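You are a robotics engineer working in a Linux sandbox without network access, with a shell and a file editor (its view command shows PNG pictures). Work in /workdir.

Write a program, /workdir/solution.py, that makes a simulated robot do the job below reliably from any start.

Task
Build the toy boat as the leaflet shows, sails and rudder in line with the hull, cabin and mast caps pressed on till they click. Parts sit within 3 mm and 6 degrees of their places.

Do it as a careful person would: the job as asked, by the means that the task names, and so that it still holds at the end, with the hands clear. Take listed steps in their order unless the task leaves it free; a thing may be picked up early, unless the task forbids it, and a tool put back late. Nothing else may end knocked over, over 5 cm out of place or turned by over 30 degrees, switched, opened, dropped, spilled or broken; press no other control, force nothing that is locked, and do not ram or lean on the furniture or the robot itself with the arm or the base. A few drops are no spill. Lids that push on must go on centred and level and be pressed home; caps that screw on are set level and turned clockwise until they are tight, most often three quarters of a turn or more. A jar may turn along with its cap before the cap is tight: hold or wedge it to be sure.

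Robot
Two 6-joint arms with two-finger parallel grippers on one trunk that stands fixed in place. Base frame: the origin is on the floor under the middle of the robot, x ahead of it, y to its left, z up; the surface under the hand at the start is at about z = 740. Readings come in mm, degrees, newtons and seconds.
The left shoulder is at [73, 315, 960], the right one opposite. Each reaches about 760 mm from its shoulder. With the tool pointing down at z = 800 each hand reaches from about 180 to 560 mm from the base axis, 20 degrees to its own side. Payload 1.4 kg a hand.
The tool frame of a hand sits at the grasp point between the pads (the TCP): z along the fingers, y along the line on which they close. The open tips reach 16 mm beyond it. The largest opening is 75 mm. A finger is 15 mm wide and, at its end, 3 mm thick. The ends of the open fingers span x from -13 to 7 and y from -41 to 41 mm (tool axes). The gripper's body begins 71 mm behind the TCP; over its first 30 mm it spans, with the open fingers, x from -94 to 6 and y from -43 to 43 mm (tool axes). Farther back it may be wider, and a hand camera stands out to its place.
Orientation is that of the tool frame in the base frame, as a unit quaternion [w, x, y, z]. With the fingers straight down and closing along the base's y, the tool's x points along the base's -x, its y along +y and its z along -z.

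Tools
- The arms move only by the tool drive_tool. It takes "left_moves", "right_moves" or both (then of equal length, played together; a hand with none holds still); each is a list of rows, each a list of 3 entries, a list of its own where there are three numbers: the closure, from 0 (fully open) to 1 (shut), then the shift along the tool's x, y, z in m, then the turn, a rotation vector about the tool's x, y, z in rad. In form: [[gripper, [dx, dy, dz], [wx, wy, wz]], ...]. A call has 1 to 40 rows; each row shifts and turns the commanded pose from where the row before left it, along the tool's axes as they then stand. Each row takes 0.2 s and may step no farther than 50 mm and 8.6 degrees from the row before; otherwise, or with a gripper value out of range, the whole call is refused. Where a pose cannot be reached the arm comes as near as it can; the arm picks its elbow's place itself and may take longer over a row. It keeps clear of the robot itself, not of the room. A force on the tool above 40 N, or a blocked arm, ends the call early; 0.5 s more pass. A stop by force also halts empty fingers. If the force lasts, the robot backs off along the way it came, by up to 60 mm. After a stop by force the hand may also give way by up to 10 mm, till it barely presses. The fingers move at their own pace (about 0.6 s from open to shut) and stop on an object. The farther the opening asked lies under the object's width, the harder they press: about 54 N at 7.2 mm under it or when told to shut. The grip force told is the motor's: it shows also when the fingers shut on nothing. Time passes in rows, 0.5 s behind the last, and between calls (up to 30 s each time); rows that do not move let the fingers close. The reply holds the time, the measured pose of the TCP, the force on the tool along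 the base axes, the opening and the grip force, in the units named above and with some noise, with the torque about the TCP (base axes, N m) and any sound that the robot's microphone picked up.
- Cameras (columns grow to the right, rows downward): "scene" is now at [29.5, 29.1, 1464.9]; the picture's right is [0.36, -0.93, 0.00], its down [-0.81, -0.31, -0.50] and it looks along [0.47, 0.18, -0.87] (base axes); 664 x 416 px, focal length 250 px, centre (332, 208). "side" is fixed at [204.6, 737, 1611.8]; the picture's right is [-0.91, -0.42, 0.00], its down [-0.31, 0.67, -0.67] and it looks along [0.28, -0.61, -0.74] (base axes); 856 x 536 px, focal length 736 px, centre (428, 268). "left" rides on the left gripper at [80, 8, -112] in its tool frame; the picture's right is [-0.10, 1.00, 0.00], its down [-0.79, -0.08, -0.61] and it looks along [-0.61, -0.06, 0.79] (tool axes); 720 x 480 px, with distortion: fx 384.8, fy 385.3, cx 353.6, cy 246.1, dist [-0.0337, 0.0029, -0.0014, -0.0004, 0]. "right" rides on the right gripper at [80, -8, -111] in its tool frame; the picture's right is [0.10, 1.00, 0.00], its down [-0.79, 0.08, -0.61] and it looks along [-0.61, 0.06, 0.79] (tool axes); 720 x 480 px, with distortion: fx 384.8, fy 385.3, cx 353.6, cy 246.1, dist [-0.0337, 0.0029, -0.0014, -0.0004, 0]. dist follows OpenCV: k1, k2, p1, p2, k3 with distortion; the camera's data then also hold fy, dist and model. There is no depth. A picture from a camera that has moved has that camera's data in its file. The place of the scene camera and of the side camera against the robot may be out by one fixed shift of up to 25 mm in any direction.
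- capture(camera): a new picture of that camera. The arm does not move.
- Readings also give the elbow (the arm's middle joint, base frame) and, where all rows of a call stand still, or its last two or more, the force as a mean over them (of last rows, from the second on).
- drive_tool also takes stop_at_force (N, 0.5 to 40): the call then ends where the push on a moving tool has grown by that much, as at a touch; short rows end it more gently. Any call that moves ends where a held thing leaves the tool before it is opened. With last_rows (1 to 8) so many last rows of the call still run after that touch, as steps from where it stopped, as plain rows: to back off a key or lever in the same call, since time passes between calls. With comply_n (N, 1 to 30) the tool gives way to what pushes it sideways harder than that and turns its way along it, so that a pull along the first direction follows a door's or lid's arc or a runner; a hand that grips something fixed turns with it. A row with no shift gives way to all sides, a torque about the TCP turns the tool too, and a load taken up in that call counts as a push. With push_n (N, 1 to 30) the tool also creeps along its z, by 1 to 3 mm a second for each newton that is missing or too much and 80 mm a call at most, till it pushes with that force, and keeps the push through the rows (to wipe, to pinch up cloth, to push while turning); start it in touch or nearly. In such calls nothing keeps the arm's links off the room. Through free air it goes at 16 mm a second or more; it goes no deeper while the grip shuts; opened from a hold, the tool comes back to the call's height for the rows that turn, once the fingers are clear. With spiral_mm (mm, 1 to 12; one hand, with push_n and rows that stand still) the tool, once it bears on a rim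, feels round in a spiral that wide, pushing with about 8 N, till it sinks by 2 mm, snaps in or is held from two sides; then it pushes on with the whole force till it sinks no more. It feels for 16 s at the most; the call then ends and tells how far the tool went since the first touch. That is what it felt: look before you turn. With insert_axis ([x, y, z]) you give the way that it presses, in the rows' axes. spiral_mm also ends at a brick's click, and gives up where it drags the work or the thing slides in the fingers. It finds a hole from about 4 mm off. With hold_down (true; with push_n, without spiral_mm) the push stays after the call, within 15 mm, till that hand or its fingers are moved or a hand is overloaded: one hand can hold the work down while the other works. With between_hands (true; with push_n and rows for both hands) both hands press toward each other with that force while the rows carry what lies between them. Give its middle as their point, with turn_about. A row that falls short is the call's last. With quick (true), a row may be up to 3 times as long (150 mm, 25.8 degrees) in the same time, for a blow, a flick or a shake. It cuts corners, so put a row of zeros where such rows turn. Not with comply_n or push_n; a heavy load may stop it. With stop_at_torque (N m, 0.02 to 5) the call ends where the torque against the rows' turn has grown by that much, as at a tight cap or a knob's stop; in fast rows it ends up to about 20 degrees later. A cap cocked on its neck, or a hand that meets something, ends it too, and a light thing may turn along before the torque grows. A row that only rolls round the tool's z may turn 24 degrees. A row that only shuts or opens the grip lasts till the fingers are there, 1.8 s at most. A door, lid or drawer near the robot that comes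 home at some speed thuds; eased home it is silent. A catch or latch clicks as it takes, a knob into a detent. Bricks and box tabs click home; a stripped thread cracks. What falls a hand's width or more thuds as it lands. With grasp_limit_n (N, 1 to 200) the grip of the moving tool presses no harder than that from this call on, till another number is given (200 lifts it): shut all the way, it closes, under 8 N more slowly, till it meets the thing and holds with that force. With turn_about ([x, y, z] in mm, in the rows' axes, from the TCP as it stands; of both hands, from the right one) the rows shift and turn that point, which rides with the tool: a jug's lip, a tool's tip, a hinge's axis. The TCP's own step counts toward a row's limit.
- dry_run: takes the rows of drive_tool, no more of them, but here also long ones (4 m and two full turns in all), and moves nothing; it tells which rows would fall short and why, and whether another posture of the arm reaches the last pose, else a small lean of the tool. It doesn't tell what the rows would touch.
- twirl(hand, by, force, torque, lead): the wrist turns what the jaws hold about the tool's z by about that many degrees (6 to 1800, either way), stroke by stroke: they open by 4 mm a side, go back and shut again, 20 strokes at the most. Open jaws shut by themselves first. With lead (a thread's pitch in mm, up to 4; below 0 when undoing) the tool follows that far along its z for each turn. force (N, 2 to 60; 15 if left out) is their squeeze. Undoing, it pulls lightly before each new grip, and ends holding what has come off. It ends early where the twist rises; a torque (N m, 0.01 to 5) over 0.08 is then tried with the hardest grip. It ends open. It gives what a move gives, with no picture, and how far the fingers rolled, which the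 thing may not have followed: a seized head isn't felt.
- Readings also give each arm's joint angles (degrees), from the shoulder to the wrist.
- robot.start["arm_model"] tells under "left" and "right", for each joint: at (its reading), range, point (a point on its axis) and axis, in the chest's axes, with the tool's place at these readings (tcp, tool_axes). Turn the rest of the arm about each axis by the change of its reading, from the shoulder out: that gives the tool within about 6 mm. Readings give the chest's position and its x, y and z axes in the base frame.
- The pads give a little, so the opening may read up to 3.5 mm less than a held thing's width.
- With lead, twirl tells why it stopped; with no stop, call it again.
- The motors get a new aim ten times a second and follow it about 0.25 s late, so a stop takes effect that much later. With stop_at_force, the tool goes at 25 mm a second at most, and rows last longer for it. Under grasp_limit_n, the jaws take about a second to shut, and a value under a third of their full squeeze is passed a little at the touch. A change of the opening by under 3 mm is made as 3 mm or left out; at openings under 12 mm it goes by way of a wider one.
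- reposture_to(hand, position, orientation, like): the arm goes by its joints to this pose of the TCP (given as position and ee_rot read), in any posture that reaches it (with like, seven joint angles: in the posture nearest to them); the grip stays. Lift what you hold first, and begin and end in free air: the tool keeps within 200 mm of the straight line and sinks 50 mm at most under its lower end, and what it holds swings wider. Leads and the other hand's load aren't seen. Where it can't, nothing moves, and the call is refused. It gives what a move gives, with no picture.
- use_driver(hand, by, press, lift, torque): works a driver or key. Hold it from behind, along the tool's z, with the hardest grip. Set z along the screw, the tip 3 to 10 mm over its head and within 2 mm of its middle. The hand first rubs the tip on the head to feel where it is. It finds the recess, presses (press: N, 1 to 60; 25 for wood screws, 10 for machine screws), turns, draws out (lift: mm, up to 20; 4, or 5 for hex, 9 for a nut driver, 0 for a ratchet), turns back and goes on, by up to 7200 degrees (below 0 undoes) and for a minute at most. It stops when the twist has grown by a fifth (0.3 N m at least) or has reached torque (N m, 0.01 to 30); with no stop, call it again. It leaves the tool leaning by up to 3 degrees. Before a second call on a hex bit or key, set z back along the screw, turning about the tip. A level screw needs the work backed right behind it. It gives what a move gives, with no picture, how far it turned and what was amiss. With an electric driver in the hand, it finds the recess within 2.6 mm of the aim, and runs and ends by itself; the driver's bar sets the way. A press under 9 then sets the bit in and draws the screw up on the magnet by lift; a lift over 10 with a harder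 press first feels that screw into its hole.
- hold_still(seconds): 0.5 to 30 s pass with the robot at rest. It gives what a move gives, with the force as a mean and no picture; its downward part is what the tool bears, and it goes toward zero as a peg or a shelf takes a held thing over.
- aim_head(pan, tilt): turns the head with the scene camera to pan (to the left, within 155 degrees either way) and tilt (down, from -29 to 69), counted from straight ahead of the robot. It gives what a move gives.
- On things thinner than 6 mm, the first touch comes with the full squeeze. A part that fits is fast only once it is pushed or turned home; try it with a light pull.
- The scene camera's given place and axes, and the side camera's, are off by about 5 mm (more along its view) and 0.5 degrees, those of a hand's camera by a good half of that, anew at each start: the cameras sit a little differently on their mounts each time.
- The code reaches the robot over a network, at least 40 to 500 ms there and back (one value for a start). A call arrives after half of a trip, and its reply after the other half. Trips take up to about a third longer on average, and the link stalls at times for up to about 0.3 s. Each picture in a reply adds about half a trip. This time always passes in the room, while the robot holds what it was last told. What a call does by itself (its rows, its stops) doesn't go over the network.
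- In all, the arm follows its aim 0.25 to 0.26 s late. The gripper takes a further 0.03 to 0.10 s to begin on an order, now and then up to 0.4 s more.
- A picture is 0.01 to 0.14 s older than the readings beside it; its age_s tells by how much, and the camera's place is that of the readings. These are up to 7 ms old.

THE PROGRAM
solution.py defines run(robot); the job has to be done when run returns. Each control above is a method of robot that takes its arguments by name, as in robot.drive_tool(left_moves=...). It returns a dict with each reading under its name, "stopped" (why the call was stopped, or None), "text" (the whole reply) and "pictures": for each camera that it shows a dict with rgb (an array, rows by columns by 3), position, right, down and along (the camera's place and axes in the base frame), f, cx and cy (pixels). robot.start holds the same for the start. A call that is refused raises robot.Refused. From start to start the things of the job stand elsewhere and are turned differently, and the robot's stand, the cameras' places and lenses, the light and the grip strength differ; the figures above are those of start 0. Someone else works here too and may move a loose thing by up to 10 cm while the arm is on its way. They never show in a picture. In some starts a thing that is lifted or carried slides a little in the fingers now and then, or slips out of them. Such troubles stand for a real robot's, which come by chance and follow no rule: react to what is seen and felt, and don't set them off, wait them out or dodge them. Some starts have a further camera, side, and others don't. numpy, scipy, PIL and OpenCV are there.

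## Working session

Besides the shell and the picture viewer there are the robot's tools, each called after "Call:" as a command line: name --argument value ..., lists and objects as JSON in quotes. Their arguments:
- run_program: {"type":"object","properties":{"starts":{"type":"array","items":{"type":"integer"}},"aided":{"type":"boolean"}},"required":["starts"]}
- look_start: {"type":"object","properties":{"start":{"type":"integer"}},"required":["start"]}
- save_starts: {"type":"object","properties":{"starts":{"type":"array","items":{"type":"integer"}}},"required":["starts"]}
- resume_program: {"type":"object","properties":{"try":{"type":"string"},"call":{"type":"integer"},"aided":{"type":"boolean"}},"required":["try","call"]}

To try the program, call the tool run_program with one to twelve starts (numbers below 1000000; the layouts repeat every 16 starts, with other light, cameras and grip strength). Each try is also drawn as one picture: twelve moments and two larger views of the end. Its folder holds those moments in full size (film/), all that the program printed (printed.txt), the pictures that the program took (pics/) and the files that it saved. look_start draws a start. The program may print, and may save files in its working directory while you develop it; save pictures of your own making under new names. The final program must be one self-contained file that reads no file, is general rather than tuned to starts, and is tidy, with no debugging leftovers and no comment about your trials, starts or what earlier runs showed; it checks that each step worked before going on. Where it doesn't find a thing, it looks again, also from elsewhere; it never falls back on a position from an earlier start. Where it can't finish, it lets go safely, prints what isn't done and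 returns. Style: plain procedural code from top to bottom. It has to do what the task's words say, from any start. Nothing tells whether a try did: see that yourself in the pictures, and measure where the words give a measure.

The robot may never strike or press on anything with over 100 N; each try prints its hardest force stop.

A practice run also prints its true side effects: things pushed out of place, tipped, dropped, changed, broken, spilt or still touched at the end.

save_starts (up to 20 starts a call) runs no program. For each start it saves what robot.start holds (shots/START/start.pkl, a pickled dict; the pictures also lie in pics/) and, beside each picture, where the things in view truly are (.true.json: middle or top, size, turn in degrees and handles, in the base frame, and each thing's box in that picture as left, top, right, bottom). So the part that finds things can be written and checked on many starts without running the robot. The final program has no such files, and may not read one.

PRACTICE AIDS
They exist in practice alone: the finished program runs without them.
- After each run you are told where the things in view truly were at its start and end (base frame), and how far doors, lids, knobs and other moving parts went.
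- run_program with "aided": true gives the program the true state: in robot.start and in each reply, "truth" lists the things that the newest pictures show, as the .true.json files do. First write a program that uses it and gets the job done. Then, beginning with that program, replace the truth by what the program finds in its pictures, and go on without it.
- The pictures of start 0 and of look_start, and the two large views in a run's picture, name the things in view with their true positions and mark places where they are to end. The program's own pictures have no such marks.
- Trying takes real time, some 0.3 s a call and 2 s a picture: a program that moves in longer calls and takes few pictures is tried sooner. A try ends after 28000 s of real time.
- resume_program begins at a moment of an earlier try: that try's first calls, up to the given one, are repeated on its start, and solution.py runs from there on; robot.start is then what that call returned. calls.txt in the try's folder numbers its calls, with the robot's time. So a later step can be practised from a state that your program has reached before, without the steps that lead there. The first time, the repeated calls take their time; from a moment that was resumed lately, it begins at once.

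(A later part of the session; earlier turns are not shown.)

```bash
cd /workdir; sed -n '/== state ballast/,/TROUBLE/p' runs/053_start506/log.txt | grep -v "look v" | cut -c1-150 | head -48; echo ....; sed -n '/== state ballast/,/== state cabin/p' runs/053_start504/log.txt | grep -v "look v\|pressed" | cut -c1-150 | head -70
```

```text
[89 182] == state ballast
[89 182] plan cabin left 3.9 [ 78.9  -0.  161.8] 89.7 [ 0.  0. 11.]
[102 193] at grip cabin [ 0.4 -0.8 -0.2  0.2 -0.1  0.1]
[103 194] gripped 43.0 43
[106 198] in hand [-1.8  0.2  0.1] 51.3 -0.1
[113 211] in hand [-3.7 -0.   2.9] 52.5 0.0
[113 211] off [-1.6 -3.8] 18.4 1.3 0.4 False [0.5 0.4 0.2]
[117 216] off [-0.6  1.5] 3.2 0.1 -0.2 False [0.4 0.4 0.2]
[121 220] off [-0.6  0.4] 5.0 0.4 -0.2 False [0.4 0.3 0.2]
[125 225] off [-0.5 -0.6] 4.4 0.5 -0.2 False [0.4 0.3 0.2]
[129 230] off [0.1 0.2] 5.3 0.2 -0.1 False [0.4 0.3 0.2]
[132 235] off [-3.7 -2. ] -0.7 0.6 -0.4 True [0.4 0.3 0.2]
[136 240] off [-0.9  1.3] 4.2 0.3 -0.1 False [0.4 0.3 0.2]
[140 246] off [ 1.6 -0.8] 1.5 0.4 0.2 False [0.4 0.3 0.2]
[144 250] off [ 0.1 -1.3] 4.5 0.1 -0.1 False [0.3 0.2 0.2]
[148 255] off [-1.3  0. ] 5.5 0.4 -0.2 False [0.3 0.2 0.2]
[152 260] off [-1.   0.8] 3.9 0.1 -0.1 False [0.3 0.2 0.2]
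[156 266] off [0.9 0.1] 4.8 0.1 -0.0 False [0.3 0.2 0.2]
[160 271] off [0.9 0.4] 3.5 0.2 -0.0 False [0.3 0.2 0.2]
[164 276] off [-0.1 -0.4] 4.8 0.2 0.0 False [0.3 0.2 0.2]
[167 281] off [-3.4 -2.1] -0.7 0.8 -0.4 True [0.5 0.3 0.2]
[171 287] off [-1.   1.9] 4.0 0.3 0.1 False [0.4 0.2 0.2]
[175 294] off [ 0. -0.] 4.6 0.6 0.1 False [0.4 0.2 0.2]
[178 299] off [-2.9 -1.5] -0.7 0.8 -0.6 True [0.5 0.3 0.2]
[182 304] off [-0.9 -0.2] 2.2 0.6 -0.2 False [0.4 0.3 0.2]
[186 309] off [ 0.4 -0.6] 2.9 0.4 0.1 False [0.4 0.3 0.2]
[190 314] off [-0.  0.] 4.3 0.3 0.1 False [0.4 0.2 0.2]
[193 319] off [-1.2 -1.3] -0.6 0.7 -0.6 True [0.5 0.3 0.2]
[197 324] off [-1.7  1.4] 4.0 0.4 -0.0 False [0.4 0.3 0.2]
[201 329] off [-0.1 -0.2] 3.8 0.3 -0.0 False [0.4 0.3 0.2]
[204 334] off [-1.8 -1.6] -0.7 0.7 -0.4 True [0.5 0.3 0.2]
[208 339] off [ 0.2 -0.3] 2.2 0.3 -0.1 False [0.4 0.3 0.2]
[211 343] off [-2.6 -2.7] -0.6 0.4 -0.4 True [0.5 0.3 0.2]
[215 349] off [ 0.6 -0.4] 2.9 0.4 -0.1 False [0.4 0.3 0.2]
[219 353] off [ 0.2 -1.3] 3.5 0.3 0.0 False [0.4 0.3 0.2]
[223 358] off [-0.7  0.9] 3.3 0.2 -0.0 False [0.4 0.2 0.2]
[227 363] TROUBLE the cabin does not go in
....
[99 197] == state ballast
[99 197] plan cabin right 1.4 [  0. -20.   0.] 74.4 [ 0.  0. 11.]
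[109 205] at grip cabin [-0.4  0.2  0.5 -0.1 -0.   0.4]
[110 206] gripped 42.9 43
[112 209] in hand [0.2 0.  0.9] 20.8 0.1
[119 221] in hand [ 0.3 -0.   0.6] 21.0 -0.1
[119 221] off [-1.9  1.9] 23.5 0.7 -0.3 False [0.4 0.2 0.3]
[123 227] off [ 1.3 -1. ] 5.9 0.4 0.2 False [0.3 0.2 0.2]
[127 231] off [-0.2 -0.4] 3.8 0.2 0.2 False [0.3 0.2 0.2]
[128 234]   says stopped in row 7 (right hand): the force on the tool changed by as much as was asked; the commanded pose now lies on the row's line, 
[130 236] off [-0.8 -0.3] -0.9 0.2 0.2 True [0.4 0.2 0.2]
[134 241] off [-1.8  1.2] 5.1 0.4 0.3 False [0.3 0.2 0.2]
[138 246] off [ 1.5 -0.4] 4.2 0.3 0.0 False [0.3 0.2 0.2]
[142 251] off [-0.6  1.4] 4.1 0.2 0.1 False [0.3 0.2 0.2]
[146 257] off [0.  1.1] 4.7 0.2 0.1 False [0.3 0.2 0.2]
[150 263] off [-2.2  1.5] 2.9 0.2 0.0 False [0.3 0.2 0.2]
[154 268] off [ 1.  -0.8] 4.7 0.3 -0.1 False [0.3 0.2 0.2]
[158 275] off [ 0.5 -0.6] 3.4 0.3 0.0 False [0.3 0.2 0.2]
[162 280] off [-0.2  0.3] 2.4 0.3 0.1 False [0.3 0.2 0.2]
[165 284] off [0.1 0.1] 0.1 0.2 0.1 True [0.4 0.2 0.2]
[169 289] off [0.2 0.2] 4.1 0.2 0.1 False [0.3 0.2 0.2]
[172 294] off [0.2 0.1] 0.0 0.2 0.0 True [0.4 0.2 0.2]
[176 299] off [-0.8  0.9] 3.6 0.1 -0.2 False [0.3 0.2 0.2]
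[180 304] off [-1.2  0.6] 2.9 0.4 -0.2 False [0.3 0.2 0.2]
[184 309] off [-0.5  0.4] 4.1 0.1 -0.2 False [0.3 0.2 0.2]
[188 314] off [ 0.5 -0.1] 4.3 0.1 0.2 False [0.3 0.2 0.2]
[191 318] off [0.7 0.3] -0.1 0.2 0.1 True [0.4 0.2 0.2]
[195 323] off [-0.3  0.4] 2.8 0.2 0.2 False [0.3 0.2 0.2]
[199 329] off [-0.1  0.9] 3.2 0.2 0.1 False [0.3 0.2 0.2]
[203 334] off [0.8 0.6] 5.9 0.1 0.2 False [0.3 0.2 0.2]
[207 339] off [0.3 0.8] 2.7 0.2 0.1 False [0.3 0.2 0.2]
[211 344] off [ 0.3 -0.4] 4.2 0.1 -0.0 False [0.3 0.2 0.2]
[214 348] off [-0.7  0.4] -0.4 0.1 -0.2 True [0.4 0.2 0.2]
[218 353] off [-1.6  0.4] 2.7 0.1 -0.2 False [0.3 0.2 0.2]
[222 358] off [ 0.8 -0.6] 4.2 0.1 -0.2 False [0.3 0.2 0.2]
[226 363] off [-1.6  0.9] 3.3 0.3 -0.1 False [0.3 0.2 0.2]
[230 369] off [ 1.  -0.1] 4.5 0.1 0.1 False [0.3 0.2 0.2]
[234 375] TROUBLE the cabin does not go in
[234 375] == state trouble
[236 378] in hand [0.6 0.  0.2] 21.5 -0.3
[239 382] in hand [0.5 0.  0.3] 21.3 -0.4
[242 386] down [ 359.7 -167.8  739.4] 0.2
[245 388] plan cabin right 1.4 [  0. -20.   0.] 74.4 [ 0.  0. 11.]
[255 396] at grip cabin [ 0.4  0.8  0.8 -0.   0.1  0.1]
[256 397] gripped 42.9 43
[258 400] in hand [-0.2 -0.  -0.3] 20.3 -0.4
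[265 413] in hand [-0.4 -0.   0.1] 20.2 -0.2
[265 413] off [0.7 1.1] 23.4 0.2 0.3 False [0.4 0.2 0.3]
[269 417] off [ 0.8 -0.3] 4.6 0.1 -0.1 False [0.3 0.2 0.2]
[273 422] off [-1.6  0.3] 5.1 0.1 -0.2 False [0.3 0.2 0.2]
[277 427] off [ 0.5 -1. ] 2.8 0.3 -0.2 False [0.3 0.2 0.2]
[281 432] off [-0.1 -0.1] 4.7 0.1 -0.1 False [0.3 0.2 0.2]
[284 436] off [-0.  -0.1] -4.0 0.1 -0.2 False [0.3 0.2 0.2]
[291 445]   says heard: snap
[302 458] seen on cabin hull 265.0 0.99 265/0.99 1
[302 458] result cabin [-0.1 -0.1] 0.2 0.7 -0.3 True
[302 458] == state cabin
```

```bash
cd /workdir && for r in runs/053_*; do echo "$r: $(grep -h 'adjust\|result.*sail\|result rud' $r/log.txt | sed 's/^\[[0-9 ]*\] //' | awk '/^adjust/{printf "A(%s) ", substr($(NF-3),1,1); next} {printf "%s:%s ", $2, $(NF-1)}')"; done; grep -h "seen on" runs/053_*/log.txt | grep " 90$" | awk '{print $5,$(NF-2),$(NF-1)}' | awk '{split($3,a,"/"); if (a[2]<0.75 || a[1]<20) print}'
```

```text
runs/053_start496: rudder:-0.3 red:16.9 A(r) red:1.5 white:16.7 A(l) white:1.7 
runs/053_start497: rudder:-0.2 red:15.7 A(l) red:-6.5 A(l) red:-6.0 A(r) red:4.0 A(r) red:-2.1 white:17.0 A(l) white:-9.2 A(l) white:-5.9 A(l) white:-5.8 A(l) white:-8.5 A(l) white:-8.2 A(l) white:1.9 
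runs/053_start498: rudder:-24.0 A(l) rudder:-0.1 red:-29.4 A(l) red:0.8 white:-75.6 A(l) white:2.2 
runs/053_start499: rudder:0.1 red:-46.0 A(r) red:0.5 white:-45.4 A(r) white:-2.3 white:-5.4 A(l) white:3.0 A(l) white:0.5 
runs/053_start501: rudder:-24.3 A(l) rudder:-1.5 red:0.7 white:2.7 A(l) white:-1.0 
runs/053_start503: rudder:-0.3 red:-29.8 A(r) red:-4.3 A(r) red:0.3 white:16.3 A(l) white:1.0 
runs/053_start504: rudder:-0.1 red:15.7 A(l) red:1.3 white:16.6 A(l) white:1.7 
runs/053_start505: rudder:-23.9 A(l) rudder:-1.0 red:-0.2 white:0.8 
runs/053_start506: rudder:23.7 A(l) rudder:-0.7 red:0.6 white:16.8 A(l) white:1.8 
runs/053_start508: rudder:-0.2 red:-75.1 A(r) red:-0.0 white:16.3 A(l) white:-4.5 A(l) white:0.7 
runs/053_start510: rudder:-0.4 red:16.7 A(r) red:2.5 white:16.3 A(l) white:1.5 rudder:1.4 
runs/053_start511: rudder:0.1 red:-0.1 white:17.1 A(l) white:-4.6 A(l) white:1.2 
white 0.80 87/0.66
red 0.90 14/0.61
white 0.70 26/0.49
white 0.93 19/0.79
white 0.82 5/0.28
red 0.98 19/0.95
rudder 0.93 10/0.91
red 0.61 0/0.00
rudder 0.77 33/0.70
rudder 0.78 60/0.72
white 0.39 22/0.37
```

```bash
cd /workdir && ls && wc -l src/*.py && cat src/g_hand.py
```

```text
build.sh
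dev.py
e1.py
ent.py
final.py
l.sh
lg.sh
mk.sh
mont.py
old
one.py
pics
pk.py
rp.py
runs
seen.py
shots
show.py
sl.sh
solution.py
src
st.py
start0
sub.py
summ.py
t_414.py
t_426.py
t_a.py
t_b.py
t_cap.py
t_dry.py
t_haul.py
t_held.py
t_k.py
t_lie.py
t_mk.py
t_mk2.py
t_moor.py
t_plan.py
t_pro.py
t_reg.py
t_sc.py
t_scene.py
t_way.py
t_yaw.py
t_yaw2.py
tol.py
tonefit.py
view
zoom.py
   140 src/a_geom.py
    85 src/b_shapes.py
   325 src/c_fit.py
   153 src/d_arm.py
   210 src/e_plan.py
   433 src/f_look.py
   355 src/g_hand.py
   312 src/h_job.py
    36 src/x_drop.py
    75 src/x_log.py
     8 src/x_pics.py
    45 src/x_probe1.py
     5 src/x_probe2.py
    29 src/x_probe3.py
    27 src/x_probe4.py
    16 src/x_probe5.py
    38 src/x_run.py
    68 src/xlib.py
  2360 total
# ---------------------------------------------------------------- picking and placing

NIP = pose((0, 0, -12))
AROUND = np.arange(-180, 180, 15)
PITCHES, STEEP_PITCHES = (-10, 0, 10, 20, 28, 36, 42, 47, 52, 60), np.array([10, 28, 42, 47, 52, 60, 75, 90, 110, 128, 135])
HOVER = 22.0


def hold(nip, width, headings=(0,), swings=AROUND, rolls=(0,), spare=9.0, give=4.5, squeeze=200, cost=0.0):
    """A way to hold a thing: the fingertips close on the point nip, on one of the headings in the thing's axes.

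    The hand may come turned by one of the swings and rolls; the thing then turns to fit the fingers. They open by
    spare on either side, and have lost the thing if they shut to more than give under its width.
    """
    return Bag(nip=np.array(nip, float), width=width, headings=headings, skews=grid(swings, rolls), spare=spare,
               give=give, squeeze=squeeze, cost=cost)


def makeshifts(solid):
    """Ways to nip a solid anywhere along it and from any side, which are only good for moving it about."""
    half = np.ptp(solid.v, axis=0) / 2
    along = np.linspace(-1, 1, 7) * (half.max() - 4.5) if half.max() > 30 else [0]
    nips = solid.v.min(0) + half + np.outer(along, np.eye(3)[half.argmax()])
    return [hold(nip, width, (), spare=0, give=width - 2, squeeze=20) for nip in nips for width in (30, 50, WIDE)]


def strain(arm, tools, lift, opening, bodies):
    """How awkward it is to take the tool straight down to each of these poses; infinite where it can't be done."""
    q = joints_for(arm, raised(tools.reshape(-1, 1, 4, 4), np.array([0, 0.4, 1]) * lift))
    room = leeway(q).min(1)
    cost = np.where(room > 0, 6 / (np.abs(room) + 3), np.inf)
    able = np.flatnonzero(room > 0)
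    for k in np.array_split(able, 1 + len(able) // 60) if len(able) and bodies else ():
        gap = arm_gaps(arm, q[k].reshape(-1, 6), opening, bodies).reshape(len(k), 3, -1).min(1)
        cost[k] += np.where(gap.min(1) > 0.8, (15 / (gap[:, :-1] ** 2 + 1)).sum(1), np.inf)
    return cost.reshape(tools.shape[:-2])


def takes(cell, arm, thing, way):
    """The grips of a way to hold a thing; for each, the best pose to pick it with and what that costs."""
    if any(thing.parent is a.tool for a in cell.arms):
        grip = inv(thing.T)[None]
        return grip, world(thing) @ grip, np.array([0 if arm.held is thing and arm.way is way else np.inf])
    opening = min(way.width + 2 * way.spare, WIDE)
    if way in thing.makeshifts:
        options, nip = grid(AROUND, (0, 20, 40, 55)), apply(world(thing), way.nip)
        tools = aimed(np.r_[nip[:2], max(nip[2], TABLE + 7)], options[:, 0], options[:, 1]) @ NIP
        grips = inv(world(thing)) @ tools
        cost = strain(arm, tools, thing.lift, opening, obstacles(cell)) + strain(arm, tools, 4, opening, [thing])
        cost += (options[:, 1] / 40) ** 2 + 15 * (1 - np.abs(grips[:, :3, 1]).max(1))
        cost += np.linalg.norm(way.nip - middle(thing)) / 30
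        best = np.argsort(cost)[:3]
        return grips[best], tools[best], cost[best]
    options = grid(way.headings, PITCHES if upright(world(thing)) else np.r_[STEEP_PITCHES, -STEEP_PITCHES])
    grips = aimed(way.nip, options[:, 0], options[:, 1]) @ NIP
    skews = spun(way.skews[:, 0]) @ pose(way.nip, rot(way.skews[:, 1:] * (1, 0, 0))) @ pose(-way.nip)
    tools = world(thing) @ skews @ grips[:, None]
    cost = strain(arm, tools, thing.lift, opening, obstacles(cell))
    cost += (way.skews[:, 0] / 35) ** 2 * bool(thing.period) + (tools[..., 2, 1] / 0.15) ** 2
    foot = apply(inv(grips @ arm.mount), [(0, 0, -thing.lead - 4)])
    cost += way.cost + ((options[:, 1:] - 20) / 30) ** 2 + 2.5 * (np.abs(foot[..., 1]) > 0.6 * foot[..., 2])
    best = cost.argmin(1), np.arange(len(cost))
    return grips, tools[best[::-1]], cost[best[::-1]]


def plan_move(cell, thing, seats, costs, lift, holds=None, in_turn=False, watched=0.0):
    """The best arm and grip to take a thing to one of the seats, each with its cost; None if there is none.

    With in_turn, each seat is reached by way of those before it. watched is the cost of having the two hands'
    cameras look at the seat along the same line. An arm that has failed to take the thing is less welcome.
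    """
    best, bodies = None, [b for b in obstacles(cell) if b not in family(cell, thing)]
    for arm, way in ((a, w) for a in cell.arms for w in holds or thing.holds):
        grips, tools, taking = takes(cell, arm, thing, way)
        able = np.flatnonzero(np.isfinite(taking))
        if len(able) and len(seats):
            ends = seats @ grips[able, None]
            leaving = strain(arm, ends, lift, min(way.width + 12, WIDE), bodies)
            total = taking[able, None] + thing.balked.count(arm) + costs + (np.maximum.accumulate(leaving, 1) if in_turn else leaving)
            total += watched * (1 - (ends[..., :2, 1] @ unit((seats[0] - other(cell, arm).stand)[:2, 3])) ** 2)
            i, j = np.unravel_index(total.argmin(), total.shape)
            if total[i, j] < (best.cost if best else np.inf):
                best = Bag(arm=arm, way=way, grip=grips[able[i]], tool=inv(world(thing)) @ tools[able[i]],
                           seat=seats[j], cost=total[i, j])
    return best


def plan_step(cell, step):
    """The best way to take a step's part to its seat, turned as little as may be."""
    turns, period = np.array(step.turns, float), step.part.period
    costs = (wrap(turns, period) / 25) ** 2 if period else 0 * turns
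    return plan_move(cell, step.part, world(step.seat) @ spun(turns), costs, step.mouth + step.guide + HOVER - 6,
                     watched=4.0 if step.mast else 1.0)


def grasp(cell, thing, plan):
    """Bring the fingers round a thing, by sight, and close them."""
    arm, way, base = plan.arm, plan.way, root_of(thing)
    thing.balked.append(arm)
    travel(cell, other(cell, arm), PARKED)
    arm.closure = 1 - min(way.width + 2 * way.spare, WIDE) / WIDE
    travel(cell, arm, joints_for(arm, raised(world(thing) @ plan.tool, thing.lift)))
    if thing.parent:
        stir(thing, 0.3, (0.5, 0.5, 4 * (thing.period == 360)))
    elif thing is not cell.hull:  # an arm that reaches far out sags, so the table's level is less sure against it
        stir(thing, 5 * (1 - world(arm.tool)[2, 2] ** 2) * UP, 0)
    for mm in (4, 1):
        unsettle(cell, base, mm)
        lines = look(cell, [arm], [base])
        for part in [thing] + [mast for mast in cell.masts if mast.parent is base is cell.block]:
            if part.parent and mm > 1 and belied(lines, part) and (part is thing or support(lines, [part])[1] < 0.2):
                lose(part)
                raise Trouble(f"the {part.name} is not where it was")
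        reach(cell, arm, raised(world(thing) @ plan.tool, 22))
    slide(cell, arm, raised(world(thing) @ plan.tool, 7))
    slide(cell, arm, world(thing) @ plan.tool, pace=4)
    note("at grip", thing.name, untwist(inv(world(thing) @ plan.tool) @ world(arm.tool)))
    if apart(world(arm.tool), world(thing) @ plan.tool) > 7:
        raise Trouble(f"the fingers are blocked at the {thing.name}")
    set_opening(cell, arm, 0, grasp_limit_n=way.squeeze)
    note("gripped", arm.opening, way.width)
    if not way.width - way.give + 0.5 < arm.opening < way.width + 2.5:
        set_opening(cell, arm, way.width + 2 * way.spare)
        reach(cell, arm, raised(world(arm.tool), thing.lift), 5)
        if not thing.parent or thing.parent is cell.block:
            lose(thing)
        raise Trouble(f"the fingers missed the {thing.name}")
    nip = apply(inv(world(arm.tool)) @ world(thing), way.nip) * (1, 0, 1)
    thing.parent, thing.T = arm.tool, inv(plan.grip)
    thing.T[:3, 3] += nip - apply(thing.T, way.nip)
    loosen(thing, (1.5, 0.7, 1.5), (1.5 + 20 * abs(world(arm.tool)[2, 1]), 2, 3), inv(thing.T) @ inv(NIP))
    arm.held, arm.way, thing.balked = thing, way, []


def look_at_load(cell, arms, things=(), mm=3.0):
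    """Look at what the first of the arms holds, which may have slid in its fingers, and at these further things."""
    thing = arms[0].held
    if arms[0].way in thing.makeshifts:
        return
    stir(thing, mm * np.array([1, 0.1, 1]), mm * np.array([0.2, 1.4, 0.2]))
    sink = np.r_[(world(thing) @ thing.pivot)[2, :3] * 6 * (mm > 1), 0, 0, 0]
    BELIEF.cover[np.ix_(thing.slots, thing.slots)] += np.outer(sink, sink)
    look(cell, arms, [thing, *things])
    note("in hand", thing, arms[0], mm)


def pick(cell, thing, plan):
    """Take a thing and lift it clear, unless the hand holds it already."""
    arm = plan.arm
    if not arm.held:
        way_out = world(thing)[:3, 2] if thing.parent else UP
        grasp(cell, thing, plan)
        top = pose(thing.lift * way_out) @ world(arm.tool)
        slide(cell, arm, top, pace=8)
        reach(cell, arm, top, 5)
        if plan.way.squeeze < 200:
            set_opening(cell, arm, 0, grasp_limit_n=200)
    look_at_load(cell, [arm])


def let_go(cell, arm, parent, clear):
    """Open the fingers and draw the hand straight up. The thing that it held now sits on the parent."""
    thing, arm.held = arm.held, None
    thing.parent, thing.T = parent, (inv(world(parent)) if parent else pose()) @ world(thing)
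    set_opening(cell, arm, arm.way.width + 12)
    reach(cell, arm, raised(world(arm.tool), clear), 5)


def check_reach(cell, thing, plan):
    """Without a plan, a thing that is not in a hand has to be looked at anew."""
    if not plan:
        if not any(arm.held is thing for arm in cell.arms):
            lose(thing)
        raise Trouble(f"the {thing.name} is out of reach")


def shift(cell, thing, plan):
    """Take a thing to another place on the table."""
    check_reach(cell, thing, plan)
    arm = plan.arm
    pick(cell, thing, plan)
    travel(cell, arm, np.clip(joints_for(arm, raised(plan.seat, thing.lift) @ inv(thing.T)), LOW, HIGH))
    look_at_load(cell, [arm])
    reach(cell, arm, raised(plan.seat, 10) @ inv(thing.T))
    slide(cell, arm, raised(plan.seat, -5 * (plan.way in thing.holds)) @ inv(thing.T), pace=4, stop_at_force=25)
    note("down", world(thing)[:3, 3], tilt_of(world(thing)))
    let_go(cell, arm, None, 45)
    on_table(thing, pose(np.r_[thing.T[:2, 3], plan.seat[2, 3]], plan.seat[:3, :3]), 3, 3)
    look(cell, [arm], [thing])


def misfit(thing, seat):
    """How far a thing's leading end lies beside the axis of its seat, how high the thing is over it, and its turn."""
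    T = inv(world(seat)) @ world(thing)
    return Bag(aside=apply(T, (0, 0, -thing.lead))[:2], height=T[2, 3], tilt=tilt_of(T),
               turn=wrap(yaw_of(T), thing.period) if thing.period else 0.0)


def over(thing, seat, height):
    """The pose of the tool at which the thing in its fingers is so high over a seat."""
    return raised(world(seat), height) @ inv(thing.T)


def entrance(step, seat):
    """A seat, shifted under the tip of its mast if it has one, for a mast leans a little in its socket."""
    tip = apply(inv(world(seat)) @ world(step.mast), (0, 0, 150)) if step.mast else np.zeros(3)
    return frame(pose(tip * (1, 1, 0)), seat)


def watch(cell, arm, seat, step, line):
    """Bring the other arm to where it sees the mouth of a seat across a line. Returns the arms that look."""
    helper, mouth = other(cell, arm), apply(world(seat), (0, 0, step.mouth - step.part.lead + 8))
    avoid = ghost(arm, over(step.part, seat, 0)) + ghost(arm, over(step.part, seat, step.clear))
    return [arm] + [helper] * go_look(cell, helper, mouth, across=np.degrees(np.arctan2(line[1], line[0])), avoid=avoid)


def swoop(cell, arm, origin, seat, start, end, pace, force):
    """Come straight down over a seat. With an origin, the hand first goes from there to the start.

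    Returns the posture last aimed at, and whether the hand was held back.
    """
    heights = np.linspace(start, end, 2 + int((start - end) / pace))
    q = joints_for(arm, over(arm.held, seat, heights))
    if origin is not None:
        follow(cell, arm, np.linspace(origin, q[0], 4))
    stopped = follow(cell, arm, q, stop_at_force=force)["stopped"]
    height = misfit(arm.held, seat).height
    return q[np.abs(heights - height).argmin() if stopped else -1], bool(stopped) or height > end + 3


def lower(cell, arm, seat, step):
    """Take the part in a hand down into its seat by sight. Returns the arms that look on.

    Each correction is followed by a run-up, so that the joints' friction acts alike. A hand that bears on the rim
    is bent aside, so it is corrected from where it was aimed rather than from where it is.
    """
    thing, base, target = step.part, root_of(seat), step.mast or seat
    arms = watch(cell, arm, seat, step, (world(seat) - world(arm.eye))[:2, 3])
    unsettle(cell, base, 3)
    if step.mast:
        stir(step.mast, 0.1, (1.5, 1.5, 0))
    look_at_load(cell, arms, [base])
    aim, stuck, misses, waited = arm.q, False, 0, 0
    for force in np.linspace(12, 24, 30):
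        off = misfit(thing, entrance(step, seat))
        variances, lines = np.linalg.eigh(spread(thing, target)[:2, :2])
        line, sight = world(thing)[:2, :2] @ lines[:, 1], unit((world(seat) - world(arms[-1].eye))[:2, 3])
        if step.mouth - 2.5 < off.height < step.mouth + 8 + step.guide and not stuck and variances[1] > 0.5 and abs(line @ sight) > 0.7:
            arms = watch(cell, arm, seat, step, line)
            look(cell, arms, [thing, base])
        if not stuck:
            at_rest = entrance(step, seat)
        elif step.mast or np.linalg.norm(off.aside) < step.play:
            misses += 1
        mouth = frame(pose(rot(137.5 * misses * UP)[0] * 0.2 * (misses % 7)), at_rest)
        off, was_stuck = misfit(thing, entrance(step, seat) if stuck else mouth), stuck
        note("off", off.aside, off.height - step.mouth, off.tilt, off.turn, stuck, doubt(thing, target)[:3])
        if off.tilt > 12 and not stuck:
            raise Trouble(f"the {thing.name} has swung in the fingers")
        error = max(np.linalg.norm(off.aside), off.tilt / 2.5, abs(off.turn) / 2.5)
        entered = off.height < step.mouth - (2.5 if np.linalg.norm(off.aside) < 2 else min(6, 0.6 * step.mouth))
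        if entered and np.linalg.norm(off.aside) > 7:
            raise Trouble(f"the {thing.name} has come down beside its seat")
        if entered and off.height < (0.56 * step.mouth if step.click else 2.5):
            return arms
        if entered:
            aim, stuck = swoop(cell, arm, arm.q, seat, off.height + 6 * stuck, max(off.height - 45, -2), 3.5, force)
        elif not stuck and off.height < step.mouth + 8 and error < step.play * min(1 + waited / 6, 1.85):
            aim, stuck = swoop(cell, arm, None, mouth, off.height, step.mouth - 5.5, 1.5, force)
            waited = 0
        else:
            hover = step.mouth + 4 + step.guide * (stuck or error > 2 or off.height > step.mouth + 20)
            origin = aim + (arm.q - aim) * (0 if stuck else 0.7 if error < 1.5 else 1)
            aim, stuck = swoop(cell, arm, origin, mouth, hover + 10, hover, 2.0, force)
            waited += 1
        stuck = stuck and misfit(thing, seat).height < step.mouth + step.guide + 2
        if step.mast:
            stir(step.mast, 0.1, np.array([1, 1, 0]) * (1.5 if stuck or was_stuck else 0.35))
        unsettle(cell, base, 0.4)
        look_at_load(cell, arms, [base], 1.0 if stuck else 0.3)
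    step.jammed = True
    raise Trouble(f"the {thing.name} does not go in")


def press_home(cell, arm, step):
    """Press the part in a hand onto its seat; one that clicks, harder and harder till it does. Then ease off.

    Each joint is aimed ahead by what it will give way, and the hand is steered back over the seat with each stroke.
    """
    thing, tool, first = arm.held, world(arm.tool), arm.q
    start, aim, give = world(thing)[:3, 3], first, softness(arm, world(thing)[:3, 3])

    def stroke(goal):
        reply = follow(cell, arm, np.vstack([np.linspace(aim, goal, 2 + int(np.abs(goal - aim).max() / 3)), goal]))
        note("pressed", goal - first, world(thing)[:3, 3] - start, rotvec(inv(tool) @ world(arm.tool)), misfit(thing, step.seat).height, arm.force, reply["stopped"])
        return goal, reply["stopped"]

    for _ in range(35):
        swerve = joints_for(arm, pose(np.r_[0.3 * arm.force[:2], world(thing)[2, 3] - start[2]]) @ tool) - arm.q
        aim, stopped = stroke(np.clip(aim + 2.5 * give + 0.7 * swerve, LOW - 4, HIGH + 4))
        height = misfit(thing, step.seat).height
        astray = height < -22 or arm.force[2] > 7 and height > step.mouth / 2
        if stopped or astray or (thing.fast or arm.force[2] > 34 if step.click else arm.force[2] > 8):
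            break
    for _ in range(8):
        if arm.force[2] > 3:
            aim, _ = stroke(aim + (first - aim) * min(0.4, 8 / arm.force[2]))
    if astray and not thing.fast:
        raise Trouble(f"the {thing.name} is not in line with its seat")


def insert(cell, step, plan):
    """Take a part to its seat and put it in. Returns the arms whose cameras see it there."""
    check_reach(cell, step.part, plan)
    arm, thing, base = plan.arm, step.part, root_of(step.seat)
    note("plan", thing.name, plan.arm.name, plan.cost, rotvec(plan.grip @ pose(R=DOWN)), yaw_of(plan.seat), plan.way.nip)
    seat = frame(inv(world(base)) @ plan.seat, base)
    pick(cell, thing, plan)
    fresh = plan_step(cell, step)
    if fresh:
        seat.T = inv(world(base)) @ fresh.seat
    elif apart(inv(thing.T @ pose(plan.way.nip)), pose(-plan.way.nip) @ plan.grip) > 14:
        raise Trouble(f"the {thing.name} has slid in the fingers")
    travel(cell, other(cell, arm), PARKED)
    travel(cell, arm, np.clip(joints_for(arm, over(thing, seat, step.mouth + step.guide + HOVER)), LOW, HIGH))
    thing.fast = False
    arms = lower(cell, arm, seat, step)
    if step.click and not thing.fast:
        press_home(cell, arm, step)
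    let_go(cell, arm, base, step.clear)
    return arms


def adjust(cell, step, off):
    """Take hold of a part in its seat once more, turn it in line with the hull and press it down."""
    thing, base = step.part, root_of(step.seat)
    turns = np.linspace(off.turn, 0, 2 + int(abs(off.turn) / 15)) if thing.period == 360 else np.array([off.turn])
    seats = world(thing) @ spun(turns - off.turn)
    plan = plan_move(cell, thing, seats, np.abs(turns) / 2, step.clear, in_turn=True)
    check_reach(cell, thing, plan)
    arm, goal = plan.arm, frame(inv(world(base)) @ plan.seat, base)
    note("adjust", thing.name, arm.name, plan.cost, off.turn, yaw_of(inv(world(step.seat)) @ plan.seat))
    grasp(cell, thing, plan)
    thing.fast = False
    for _ in range(3 * (thing.period == 360)):
        turn, axis = misfit(thing, goal).turn, pose(world(thing)[:3, 3])
        note("turn", turn)
        if abs(turn) < 1.2:
            break
        arc = axis @ spun(np.linspace(0, -turn, 3 + int(abs(turn) / 3))) @ inv(axis)
        follow(cell, arm, joints_for(arm, arc @ world(arm.tool)))
    if off.height > 1.5 or step.click:
        press_home(cell, arm, step)
    let_go(cell, arm, base, step.clear)
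    return [arm]
```

```bash
cd /workdir && cat src/h_job.py
```

```text
# ---------------------------------------------------------------- the job


def make_cell(robot):
    """The robot and the things of the job, none of them found yet."""
    cell = Bag(robot=robot, arms=[make_arm(robot, "left", 1), make_arm(robot, "right", -1)], things=[], moved=0.0, interim=False)
    cell.room = frame(pose(), None, ROOM, "room")
    cell.head = Bag(balance=130.0, eye=loosen(frame(pose(), loosen(frame(pose()), 12, 0)), 3, 0.4))
    cell.eyes = [loosen(frame(pose()), 0, 0) for _ in range(3)]

    def thing(name, shape, period, holds, rests=((0, 0, 0),), home=None, lift=50, lead=0):
        t = frame(pose() if home is None else home, None if home is None else cell.block, shape, name)
        t.known, t.fast, t.period, t.holds, t.home, t.lift, t.lead = False, False, period, holds, home, lift, lead
        t.rests, t.makeshifts, t.balked = [resting(t, turn) for turn in rests], makeshifts(shape[0]), []
        cell.things.append(loosen(t, (0.5, 0.5, 0.3), (0.7, 0.7, 4 * bool(period))))
        return t

    standing, lying, overturned = (0, 0, 0), (0, 90, 0), (0, 180, 0)
    cell.hull = thing("hull", HULL, 360, [hold((AFT_X, 0, 53), 20, AROUND, [0])])
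    cell.block = thing("rigging block", BLOCK, 360, [])
    cell.ballast = thing("ballast", BALLAST, 0, [hold((0, 0, 27.5), 23.6)], (standing, lying))
    by_walls = [hold((0, 0, 11), 43, (0, 180), (-12, 0, 12), spare=14),
                hold((0, 0, 11), 51.4, (90, 270), (-12, 0, 12), spare=12, cost=0.5)]
    cell.cabin = thing("cabin", CABIN, 180, by_walls, (standing, lying, (90, 0, 0), overturned))
    cell.ring = thing("life ring", RING, 0, [hold((0, 0, 8.8), 41.6)], (standing, lying))
    cell.caps = [thing("mast cap", CAP, 0, [hold((0, 0, 12.5), 18), hold((0, 0, 8), 18, cost=9)], (standing, lying, overturned)) for _ in range(2)]
    by_shaft = [hold((0, 0, 105), 9.7), hold((-3.2, 0, 105), 9.7, (0, 180), [0], cost=3)]
    cell.masts = [thing("mast", MAST, 0, by_shaft, [lying], placed(x, -47.5, 12)) for x in (15, -45)]
    by_tube = [hold((0, 0, 94), 16.2, np.add.outer((0, 180), span(28, 14)).ravel(), [0], spare=7),
               hold((0, 0, 103.5), 16.2, (90, 270), [0], spare=5, cost=9)]
    cell.sails = [thing(paint + " sail", sail_shape(paint), 360, by_tube, [(90, -2.9, 2.9), (-90, -2.9, -2.9)],
                        twist((19.7, y, BLOCK_TOP, 0, -1.3, 0)), lift=55) for paint, y in (("red", 52.6), ("white", 2.7))]
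    by_head = [hold((-5, 0, 9.5), 11.2, (0, 180), span(12, 12), spare=10),
               hold((-5, 0, 9.5), 11.2, (0, 180), (-24, 24), spare=24, cost=8),
               hold((-30, 0, 12.5), 11.8, [180], span(21, 7), (-23, -18, -12, -6, 6, 12, 18, 23), spare=19, squeeze=25, cost=3)]
    by_ends = [hold((-5, 2.2 * sign, 10.3), 68, (90, -90), [0], cost=14) for sign in (1, -1)]
    cell.rudder = thing("rudder", RUDDER, 360, by_head + by_ends, [(90, 0, 0), (-90, 0, 0)],
                        placed(64.3, 52.6, BLOCK_TOP, 180), lead=20)
    return cell


def make_step(part, seat, mouth, turns=AROUND, mast=None, guide=0, play=0.7, click=False, clear=50):
    """A part with its seat, the height over the seat at which it enters, and the turns with which it may be put in."""
    return Bag(part=part, seat=seat, mouth=mouth, turns=turns, mast=mast, guide=guide, play=play, click=click, clear=clear,
               jammed=False)


def leaflet(cell):
    """The steps, in the leaflet's order."""

    def at(x, z):
        return frame(placed(x, 0, z), cell.hull)

    rigs = list(zip((FORE_X, AFT_X), cell.masts, cell.sails, cell.caps))
    steps = [make_step(cell.ballast, at(WELL_X, DECK - 18), 18),
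             make_step(cell.cabin, at(WELL_X, DECK), 5.5, (0, 180), play=0.4, click=True),
             make_step(cell.rudder, at(RUDDER_X, DECK), 20, span(24, 12)), make_step(cell.ring, at(BOLLARD_X, DECK), 18)]
    steps += [make_step(mast, at(x, DECK), 26, clear=65) for x, mast, _, _ in rigs]
    steps += [make_step(sail, at(x, SOCKET_TOP), 115, span(90, 15), mast, guide=9) for x, mast, sail, _ in rigs]
    return steps + [make_step(cap, at(x, DECK + 140.4), 9.6, mast=mast, click=True) for x, mast, _, cap in rigs]


def in_rack(cell, part):
    """The step that would put a part back on the rigging block."""
    return make_step(part, frame(part.home, cell.block), part.lift - 20, span(12, 12) if part.period else AROUND, clear=65)


def berths(cell, shunned):
    """Poses on the table for both arms to work on the hull, with their costs: where it is, and the best for each heading.

    They have to be well clear of the shunned parts.
    """
    options = np.vstack([np.r_[cell.hull.T[:2, 3], yaw_of(cell.hull.T)],
                         grid(range(310, 500, 20), range(-80, 200, 20), range(-180, 180, 15))])
    T = pose(np.c_[options[:, :2], np.full(len(options), TABLE)], rot(options[:, 2:] * UP))
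    points = apply(T, [(x, 0, 0) for x in (FORE_X, AFT_X, BOLLARD_X)])
    to_left, to_right = (np.linalg.norm(points - arm.stand[:3, 3] * (1, 1, 0) - TABLE * UP, axis=-1) for arm in cell.arms)
    cost = ((np.maximum(to_left[:, :2] - 400, 0) / 45) ** 2 + (np.maximum(330 - to_left[:, :2], 0) / 40) ** 2).sum(1)
    cost += ((np.maximum(to_right - 470, 0) / 80) ** 2).sum(1)
    cost += (wrap(options[:, 2] + 70) / 60) ** 2 + np.r_[0, 1.5 + (wrap(options[1:, 2] - options[0, 2]) / 130) ** 2]
    rim = apply(T, np.vstack([HULL[0].v[:16], grid(range(-180, 130, 20), (-35, 0, 35), [DECK])]) - (0, 0, 30))
    loose = [t for t in cell.things if t.parent is None and t not in (cell.hull, cell.block)]
    gap = gaps(rim, 0, [cell.block] + loose)
    cost += np.where((rim[..., 0].min(1) > 225) & (gap[:, 0] > 45), 0, np.inf) + (gap[:, 0] < 54)
    cost += (2.5 * (gap[:, 1:-1] < 30) + np.where(gap[:, 1:-1] < 54, [np.inf if t in shunned else 0.7 for t in loose], 0)).sum(1)
    order = np.r_[0, 1 + np.argsort(cost[1:].reshape(-1, 24), 0)[:25].T.ravel() * 24 + np.repeat(np.arange(24), 25)]
    T, cost, rudder = T[order], cost[order], np.full(len(order), 60.0 * (cell.rudder.parent is not cell.hull))
    for arm, way in ((a, w) for a in cell.arms for w in cell.rudder.holds if rudder.any()):
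        grips, _, taking = takes(cell, arm, cell.rudder, way)
        for grip, price in zip(grips[np.isfinite(taking)], taking[np.isfinite(taking)]):
            walls = [cell.room] * (cell.rudder.parent is None)
            rudder = np.minimum(rudder, price + strain(arm, T @ placed(RUDDER_X, 0, DECK) @ grip, 45, way.width, walls))
    best = np.r_[0, 1 + (cost + rudder)[1:].reshape(24, 25).argmin(1) + 25 * np.arange(24)]
    return T[best], (cost + rudder)[best]


def free_spots(cell, thing, keep_off):
    """For each arm, the handiest few spots on the table that are clear of all things and of these further bodies."""
    spots, radius = grid(range(290, 520, 35), range(-520, 520, 35), [TABLE]), size_of(thing)
    bodies = [b for b in obstacles(cell) if b is not thing] + list(keep_off)
    gap = gaps(spots[:, None] + np.clip(radius, 25, 70) * grid([-1, 0, 1], [-1, 0, 1], [0]) + 15 * UP, 0, bodies)[:, :-1].min(1)
    for arm in cell.arms:
        cost = np.abs(np.linalg.norm(spots[:, :2] - arm.stand[:2, 3], axis=1) - 330) / 60
        cost += np.linalg.norm(spots[:, :2] - world(thing)[:2, 3], axis=1) / 150
        yield from [(spots[i], cost[i]) for i in np.argsort(cost) if gap[i] > 50][:4]


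def prospect(cell, part, T):
    """What it would cost to take a part to its seat if it lay at this pose: at once, by its rack, or with the hull moved."""
    was = part.parent, part.T
    part.parent, part.T = None, T
    options = [takes(cell, arm, part, way) for arm in cell.arms for way in part.holds]
    cost = 45 + min((taking + 60 * np.maximum(grips[:, 2, 2] + 0.65, 0)).min() for grips, _, taking in options)
    if cost < 80:
        plan = plan_step(cell, next(step for step in cell.steps if step.part is part))
        racking = not plan and part.home is not None and plan_step(cell, in_rack(cell, part))
        cost = plan.cost if plan else 20 + racking.cost if racking else cost
    part.parent, part.T = was
    return cost


def plan_aside(cell, part, keep_off):
    """The best way to stand a part on a free spot; else to lay it there so that it can be taken well; else just to
    get it there as it is, or as near to that as the hand that holds it can."""
    spots = [(placed(*spot, yaw), cost) for spot, cost in free_spots(cell, part, keep_off) for yaw in AROUND[::2]]
    options = [(rest, part.holds, np.inf) for rest in part.rests + [resting(part, (0, 0, 0))] * bool(part.parent)]
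    options.append((resting(part, rotvec(world(part))), part.makeshifts, 200))
    for arm, lean in ((a, degrees) for a in cell.arms if a.held is part for degrees in (0, 8, -8, 20, -20)):
        options.append((resting(part, rotvec(world(arm.tool) @ pose(R=rot((0, lean, 0))) @ part.T)), [arm.way], 200))
    for rest, holds, dearest in sorted(options, key=lambda option: part.home is None and not upright(option[0])):
        seats, costs = np.array([T @ rest for T, _ in spots]), np.array([cost for _, cost in spots])
        plan = plan_move(cell, part, seats, costs, part.lift, holds)
        if plan and not upright(rest):
            costs += [min(prospect(cell, part, T), dearest) for T in seats]
            plan = plan_move(cell, part, seats, costs, part.lift, holds)
        if plan:
            return plan
    return None


def put_aside(cell, part, keep_off=()):
    """Put a part back on the rigging block or else on the table. Returns whether there is a way to."""
    plan = part.home is not None and plan_step(cell, in_rack(cell, part))
    if plan:
        insert(cell, in_rack(cell, part), plan)
    elif plan := plan_aside(cell, part, keep_off):
        shift(cell, part, plan)
    return bool(plan)


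def find_lost(cell, things):
    for thing in things:
        if not thing.known:
            search(cell, thing)


def moor(cell, shunned=()):
    """Bring the hull, in one move or more, to where both arms can work on it, and move parts that lie there."""
    loose = [step.part for step in cell.steps if step.part.parent is not cell.block]
    find_lost(cell, [cell.block, cell.hull] + loose)
    cell.interim = cell.rudder.parent is None
    for _ in range(3):
        if not any(arm.held for arm in cell.arms):
            T, cost = berths(cell, shunned)
            plan = plan_move(cell, cell.hull, T[1:], cost[1:], cell.hull.lift)
            stay = cost[0] <= cost[1:].min() + cell.moved or plan is None or cost[0] < plan.cost
            cell.berth = frame(T[0] if stay else plan.seat, None, HULL)
            note("berth", cell.berth.T[:2, 3], yaw_of(cell.berth.T), cost[0], cost[1:].min(), plan and plan.cost, stay)
            if stay:
                return
        for part in sorted(loose, key=lambda t: t.parent is None):
            in_way = gaps(apply(world(part), skin(part.shape, 10))[None], 0, [cell.berth])[0, 0] < 28
            if root_of(part) is not cell.hull and (part.parent or in_way):
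                check_reach(cell, part, put_aside(cell, part, [cell.berth]))
        shift(cell, cell.hull, plan_move(cell, cell.hull, cell.berth.T[None], 0, cell.hull.lift))
        cell.moved = 2.0


def sits(cell, step, arms=()):
    """Whether a part is seen in its seat: by these arms from where they are, or else from other sides."""
    part, base = step.part, step.mast or step.seat.parent
    T = inv(world(base)) @ world(step.seat)
    if step.mast:
        T = placed(0, 0, T[2, 3], yaw_of(T))
        stir(step.mast, 0.1, (1.2, 1.2, 0))
    unsettle(cell, root_of(base), 2 if step.click else 0.6)
    poses = [T @ spun(yaw) for yaw in (range(0, 360, 4) if part.period == 360 else [0])]
    if arms and seen_on(cell, arms, part, base, poses):
        return True
    poses += [raised(T, share * step.mouth) for share in (0.5, 1) if step.click]
    top = apply(world(step.seat), (0, 0, max(s.v[:, 2].max() for s in part.shape) - 5))
    for arm in look_round(cell, top, across=yaw_of(world(step.seat)) if part.period == 360 else None):
        unsettle(cell, root_of(base), 3)
        if seen_on(cell, [arm], part, base, poses):
            return True
    return False


def find_part(cell, step):
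    """Find a part that was lost: in its seat or its rack if it was last over one of them, or else on the table."""
    part = step.part
    if np.linalg.norm((world(step.seat) - part.T)[:2, 3]) < 25 and sits(cell, step):
        return
    if part.home is not None and np.linalg.norm((world(cell.block) @ part.home - part.T)[:2, 3]) < 25:
        if seen_in_rack(cell, part) if part in cell.masts else sits(cell, in_rack(cell, part)):
            return
    search(cell, part)


def fit_part(cell, step):
    """Do one step of the leaflet, or what is left of it, and see that the part sits as it should."""
    part, arms = step.part, ()
    find_lost(cell, [cell.hull, cell.block])
    for any_step in cell.steps:
        if not any_step.part.known:
            find_part(cell, any_step)
    if cell.hull.parent:
        moor(cell)
    for arm in cell.arms:
        if arm.held and (arm.held is not part or step.jammed):
            put_aside(cell, arm.held)
    step.jammed = False
    if root_of(part) is not cell.hull:
        plan, cornered = plan_step(cell, step), False
        if not plan and part.parent is not cell.block:
            cornered = not put_aside(cell, part)
            plan = plan_step(cell, step)
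        if not plan or cell.interim:
            moor(cell, [part] * cornered)
            plan = plan_step(cell, step)
        arms = insert(cell, step, plan)
    for tried in range(5):
        if not sits(cell, step, arms):
            lose(part)
            raise Trouble(f"the {part.name} is not in its seat")
        off = misfit(part, step.seat)
        note("result", part.name, off.aside, off.height, off.tilt, off.turn, part.fast)
        down = off.height < 2.2 if part.fast or not step.click else tried and off.height < 0.7
        if down and (abs(off.turn) < 2.5 or part.period != 360):
            part.fast = True
            return
        arms = adjust(cell, step, off)
    raise Trouble(f"the {part.name} does not sit right")


def review(cell):
    """Look the whole boat over, and do again what has come undone."""
    find_lost(cell, [cell.hull])
    spot = world(cell.hull)[:3, 3] + 100 * UP
    arms = [arm for arm in cell.arms if go_look(cell, arm, spot, distances=(330, 400, 470), heading=bearing(arm, spot))]
    unsettle(cell, cell.hull, 5)
    lines = look(cell, arms, [cell.hull])
    for step in cell.steps:
        part = step.part
        note("review", part.name, "%d/%.2f" % support(lines, [part]), "%d/%.2f" % support(lines, [part], 12), misfit(part, step.seat).turn)
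        carries = len(family(cell, part)) > 1  # a mast is hidden by its sail, which vouches for it
        seen = sits(cell, step, arms) if part.period == 360 else carries or not belied(lines, part)
        if not (part.fast and seen and abs(misfit(part, step.seat).turn) < 3):
            persist(cell, fit_part, step)


def persist(cell, task, *details, tries=12):
    """Try a task till it works, backing off after each trouble."""
    for tried in range(tries):
        try:
            if tried:
                back_off(cell)
            return task(cell, *details)
        except (Trouble, cell.robot.Refused) as trouble:
            note("TROUBLE", str(trouble), cell)
            reason = str(trouble)
    raise Trouble(reason)


def empty_hands(cell):
    """Set down what a hand still holds: in a proper place, or else on what lies below it."""
    for arm in cell.arms:
        try:
            if arm.held:
                back_off(cell)
                check_reach(cell, arm.held, put_aside(cell, arm.held))
        except Trouble:
            if arm.held:
                slide(cell, arm, raised(world(arm.tool), TABLE - world(arm.tool)[2, 3]), pace=5, stop_at_force=14)
                let_go(cell, arm, None, 60)


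def park(cell):
    for arm in cell.arms:
        travel(cell, arm, PARKED)


def run(robot):
    cell = make_cell(robot)
    cell.steps = leaflet(cell)
    tasks = [("finding the parts", survey), ("setting the hull ready", moor)]
    tasks += [(f"fitting the {step.part.name}", fit_part, step) for step in cell.steps]
    tasks += [("looking the boat over", review), ("drawing the hands back", park)]
    for done, (_, *task) in enumerate(tasks):
        try:
            persist(cell, *task)
        except Trouble as trouble:
            print(f"Stopped: {trouble}. Not done: {', '.join(name for name, *_ in tasks[done:])}.")
            break
    else:
        print("The boat is built.")
        return
    for task in (empty_hands, park):
        try:
            persist(cell, task, tries=2)
        except Trouble as trouble:
            print(f"Also: {trouble}.")
```

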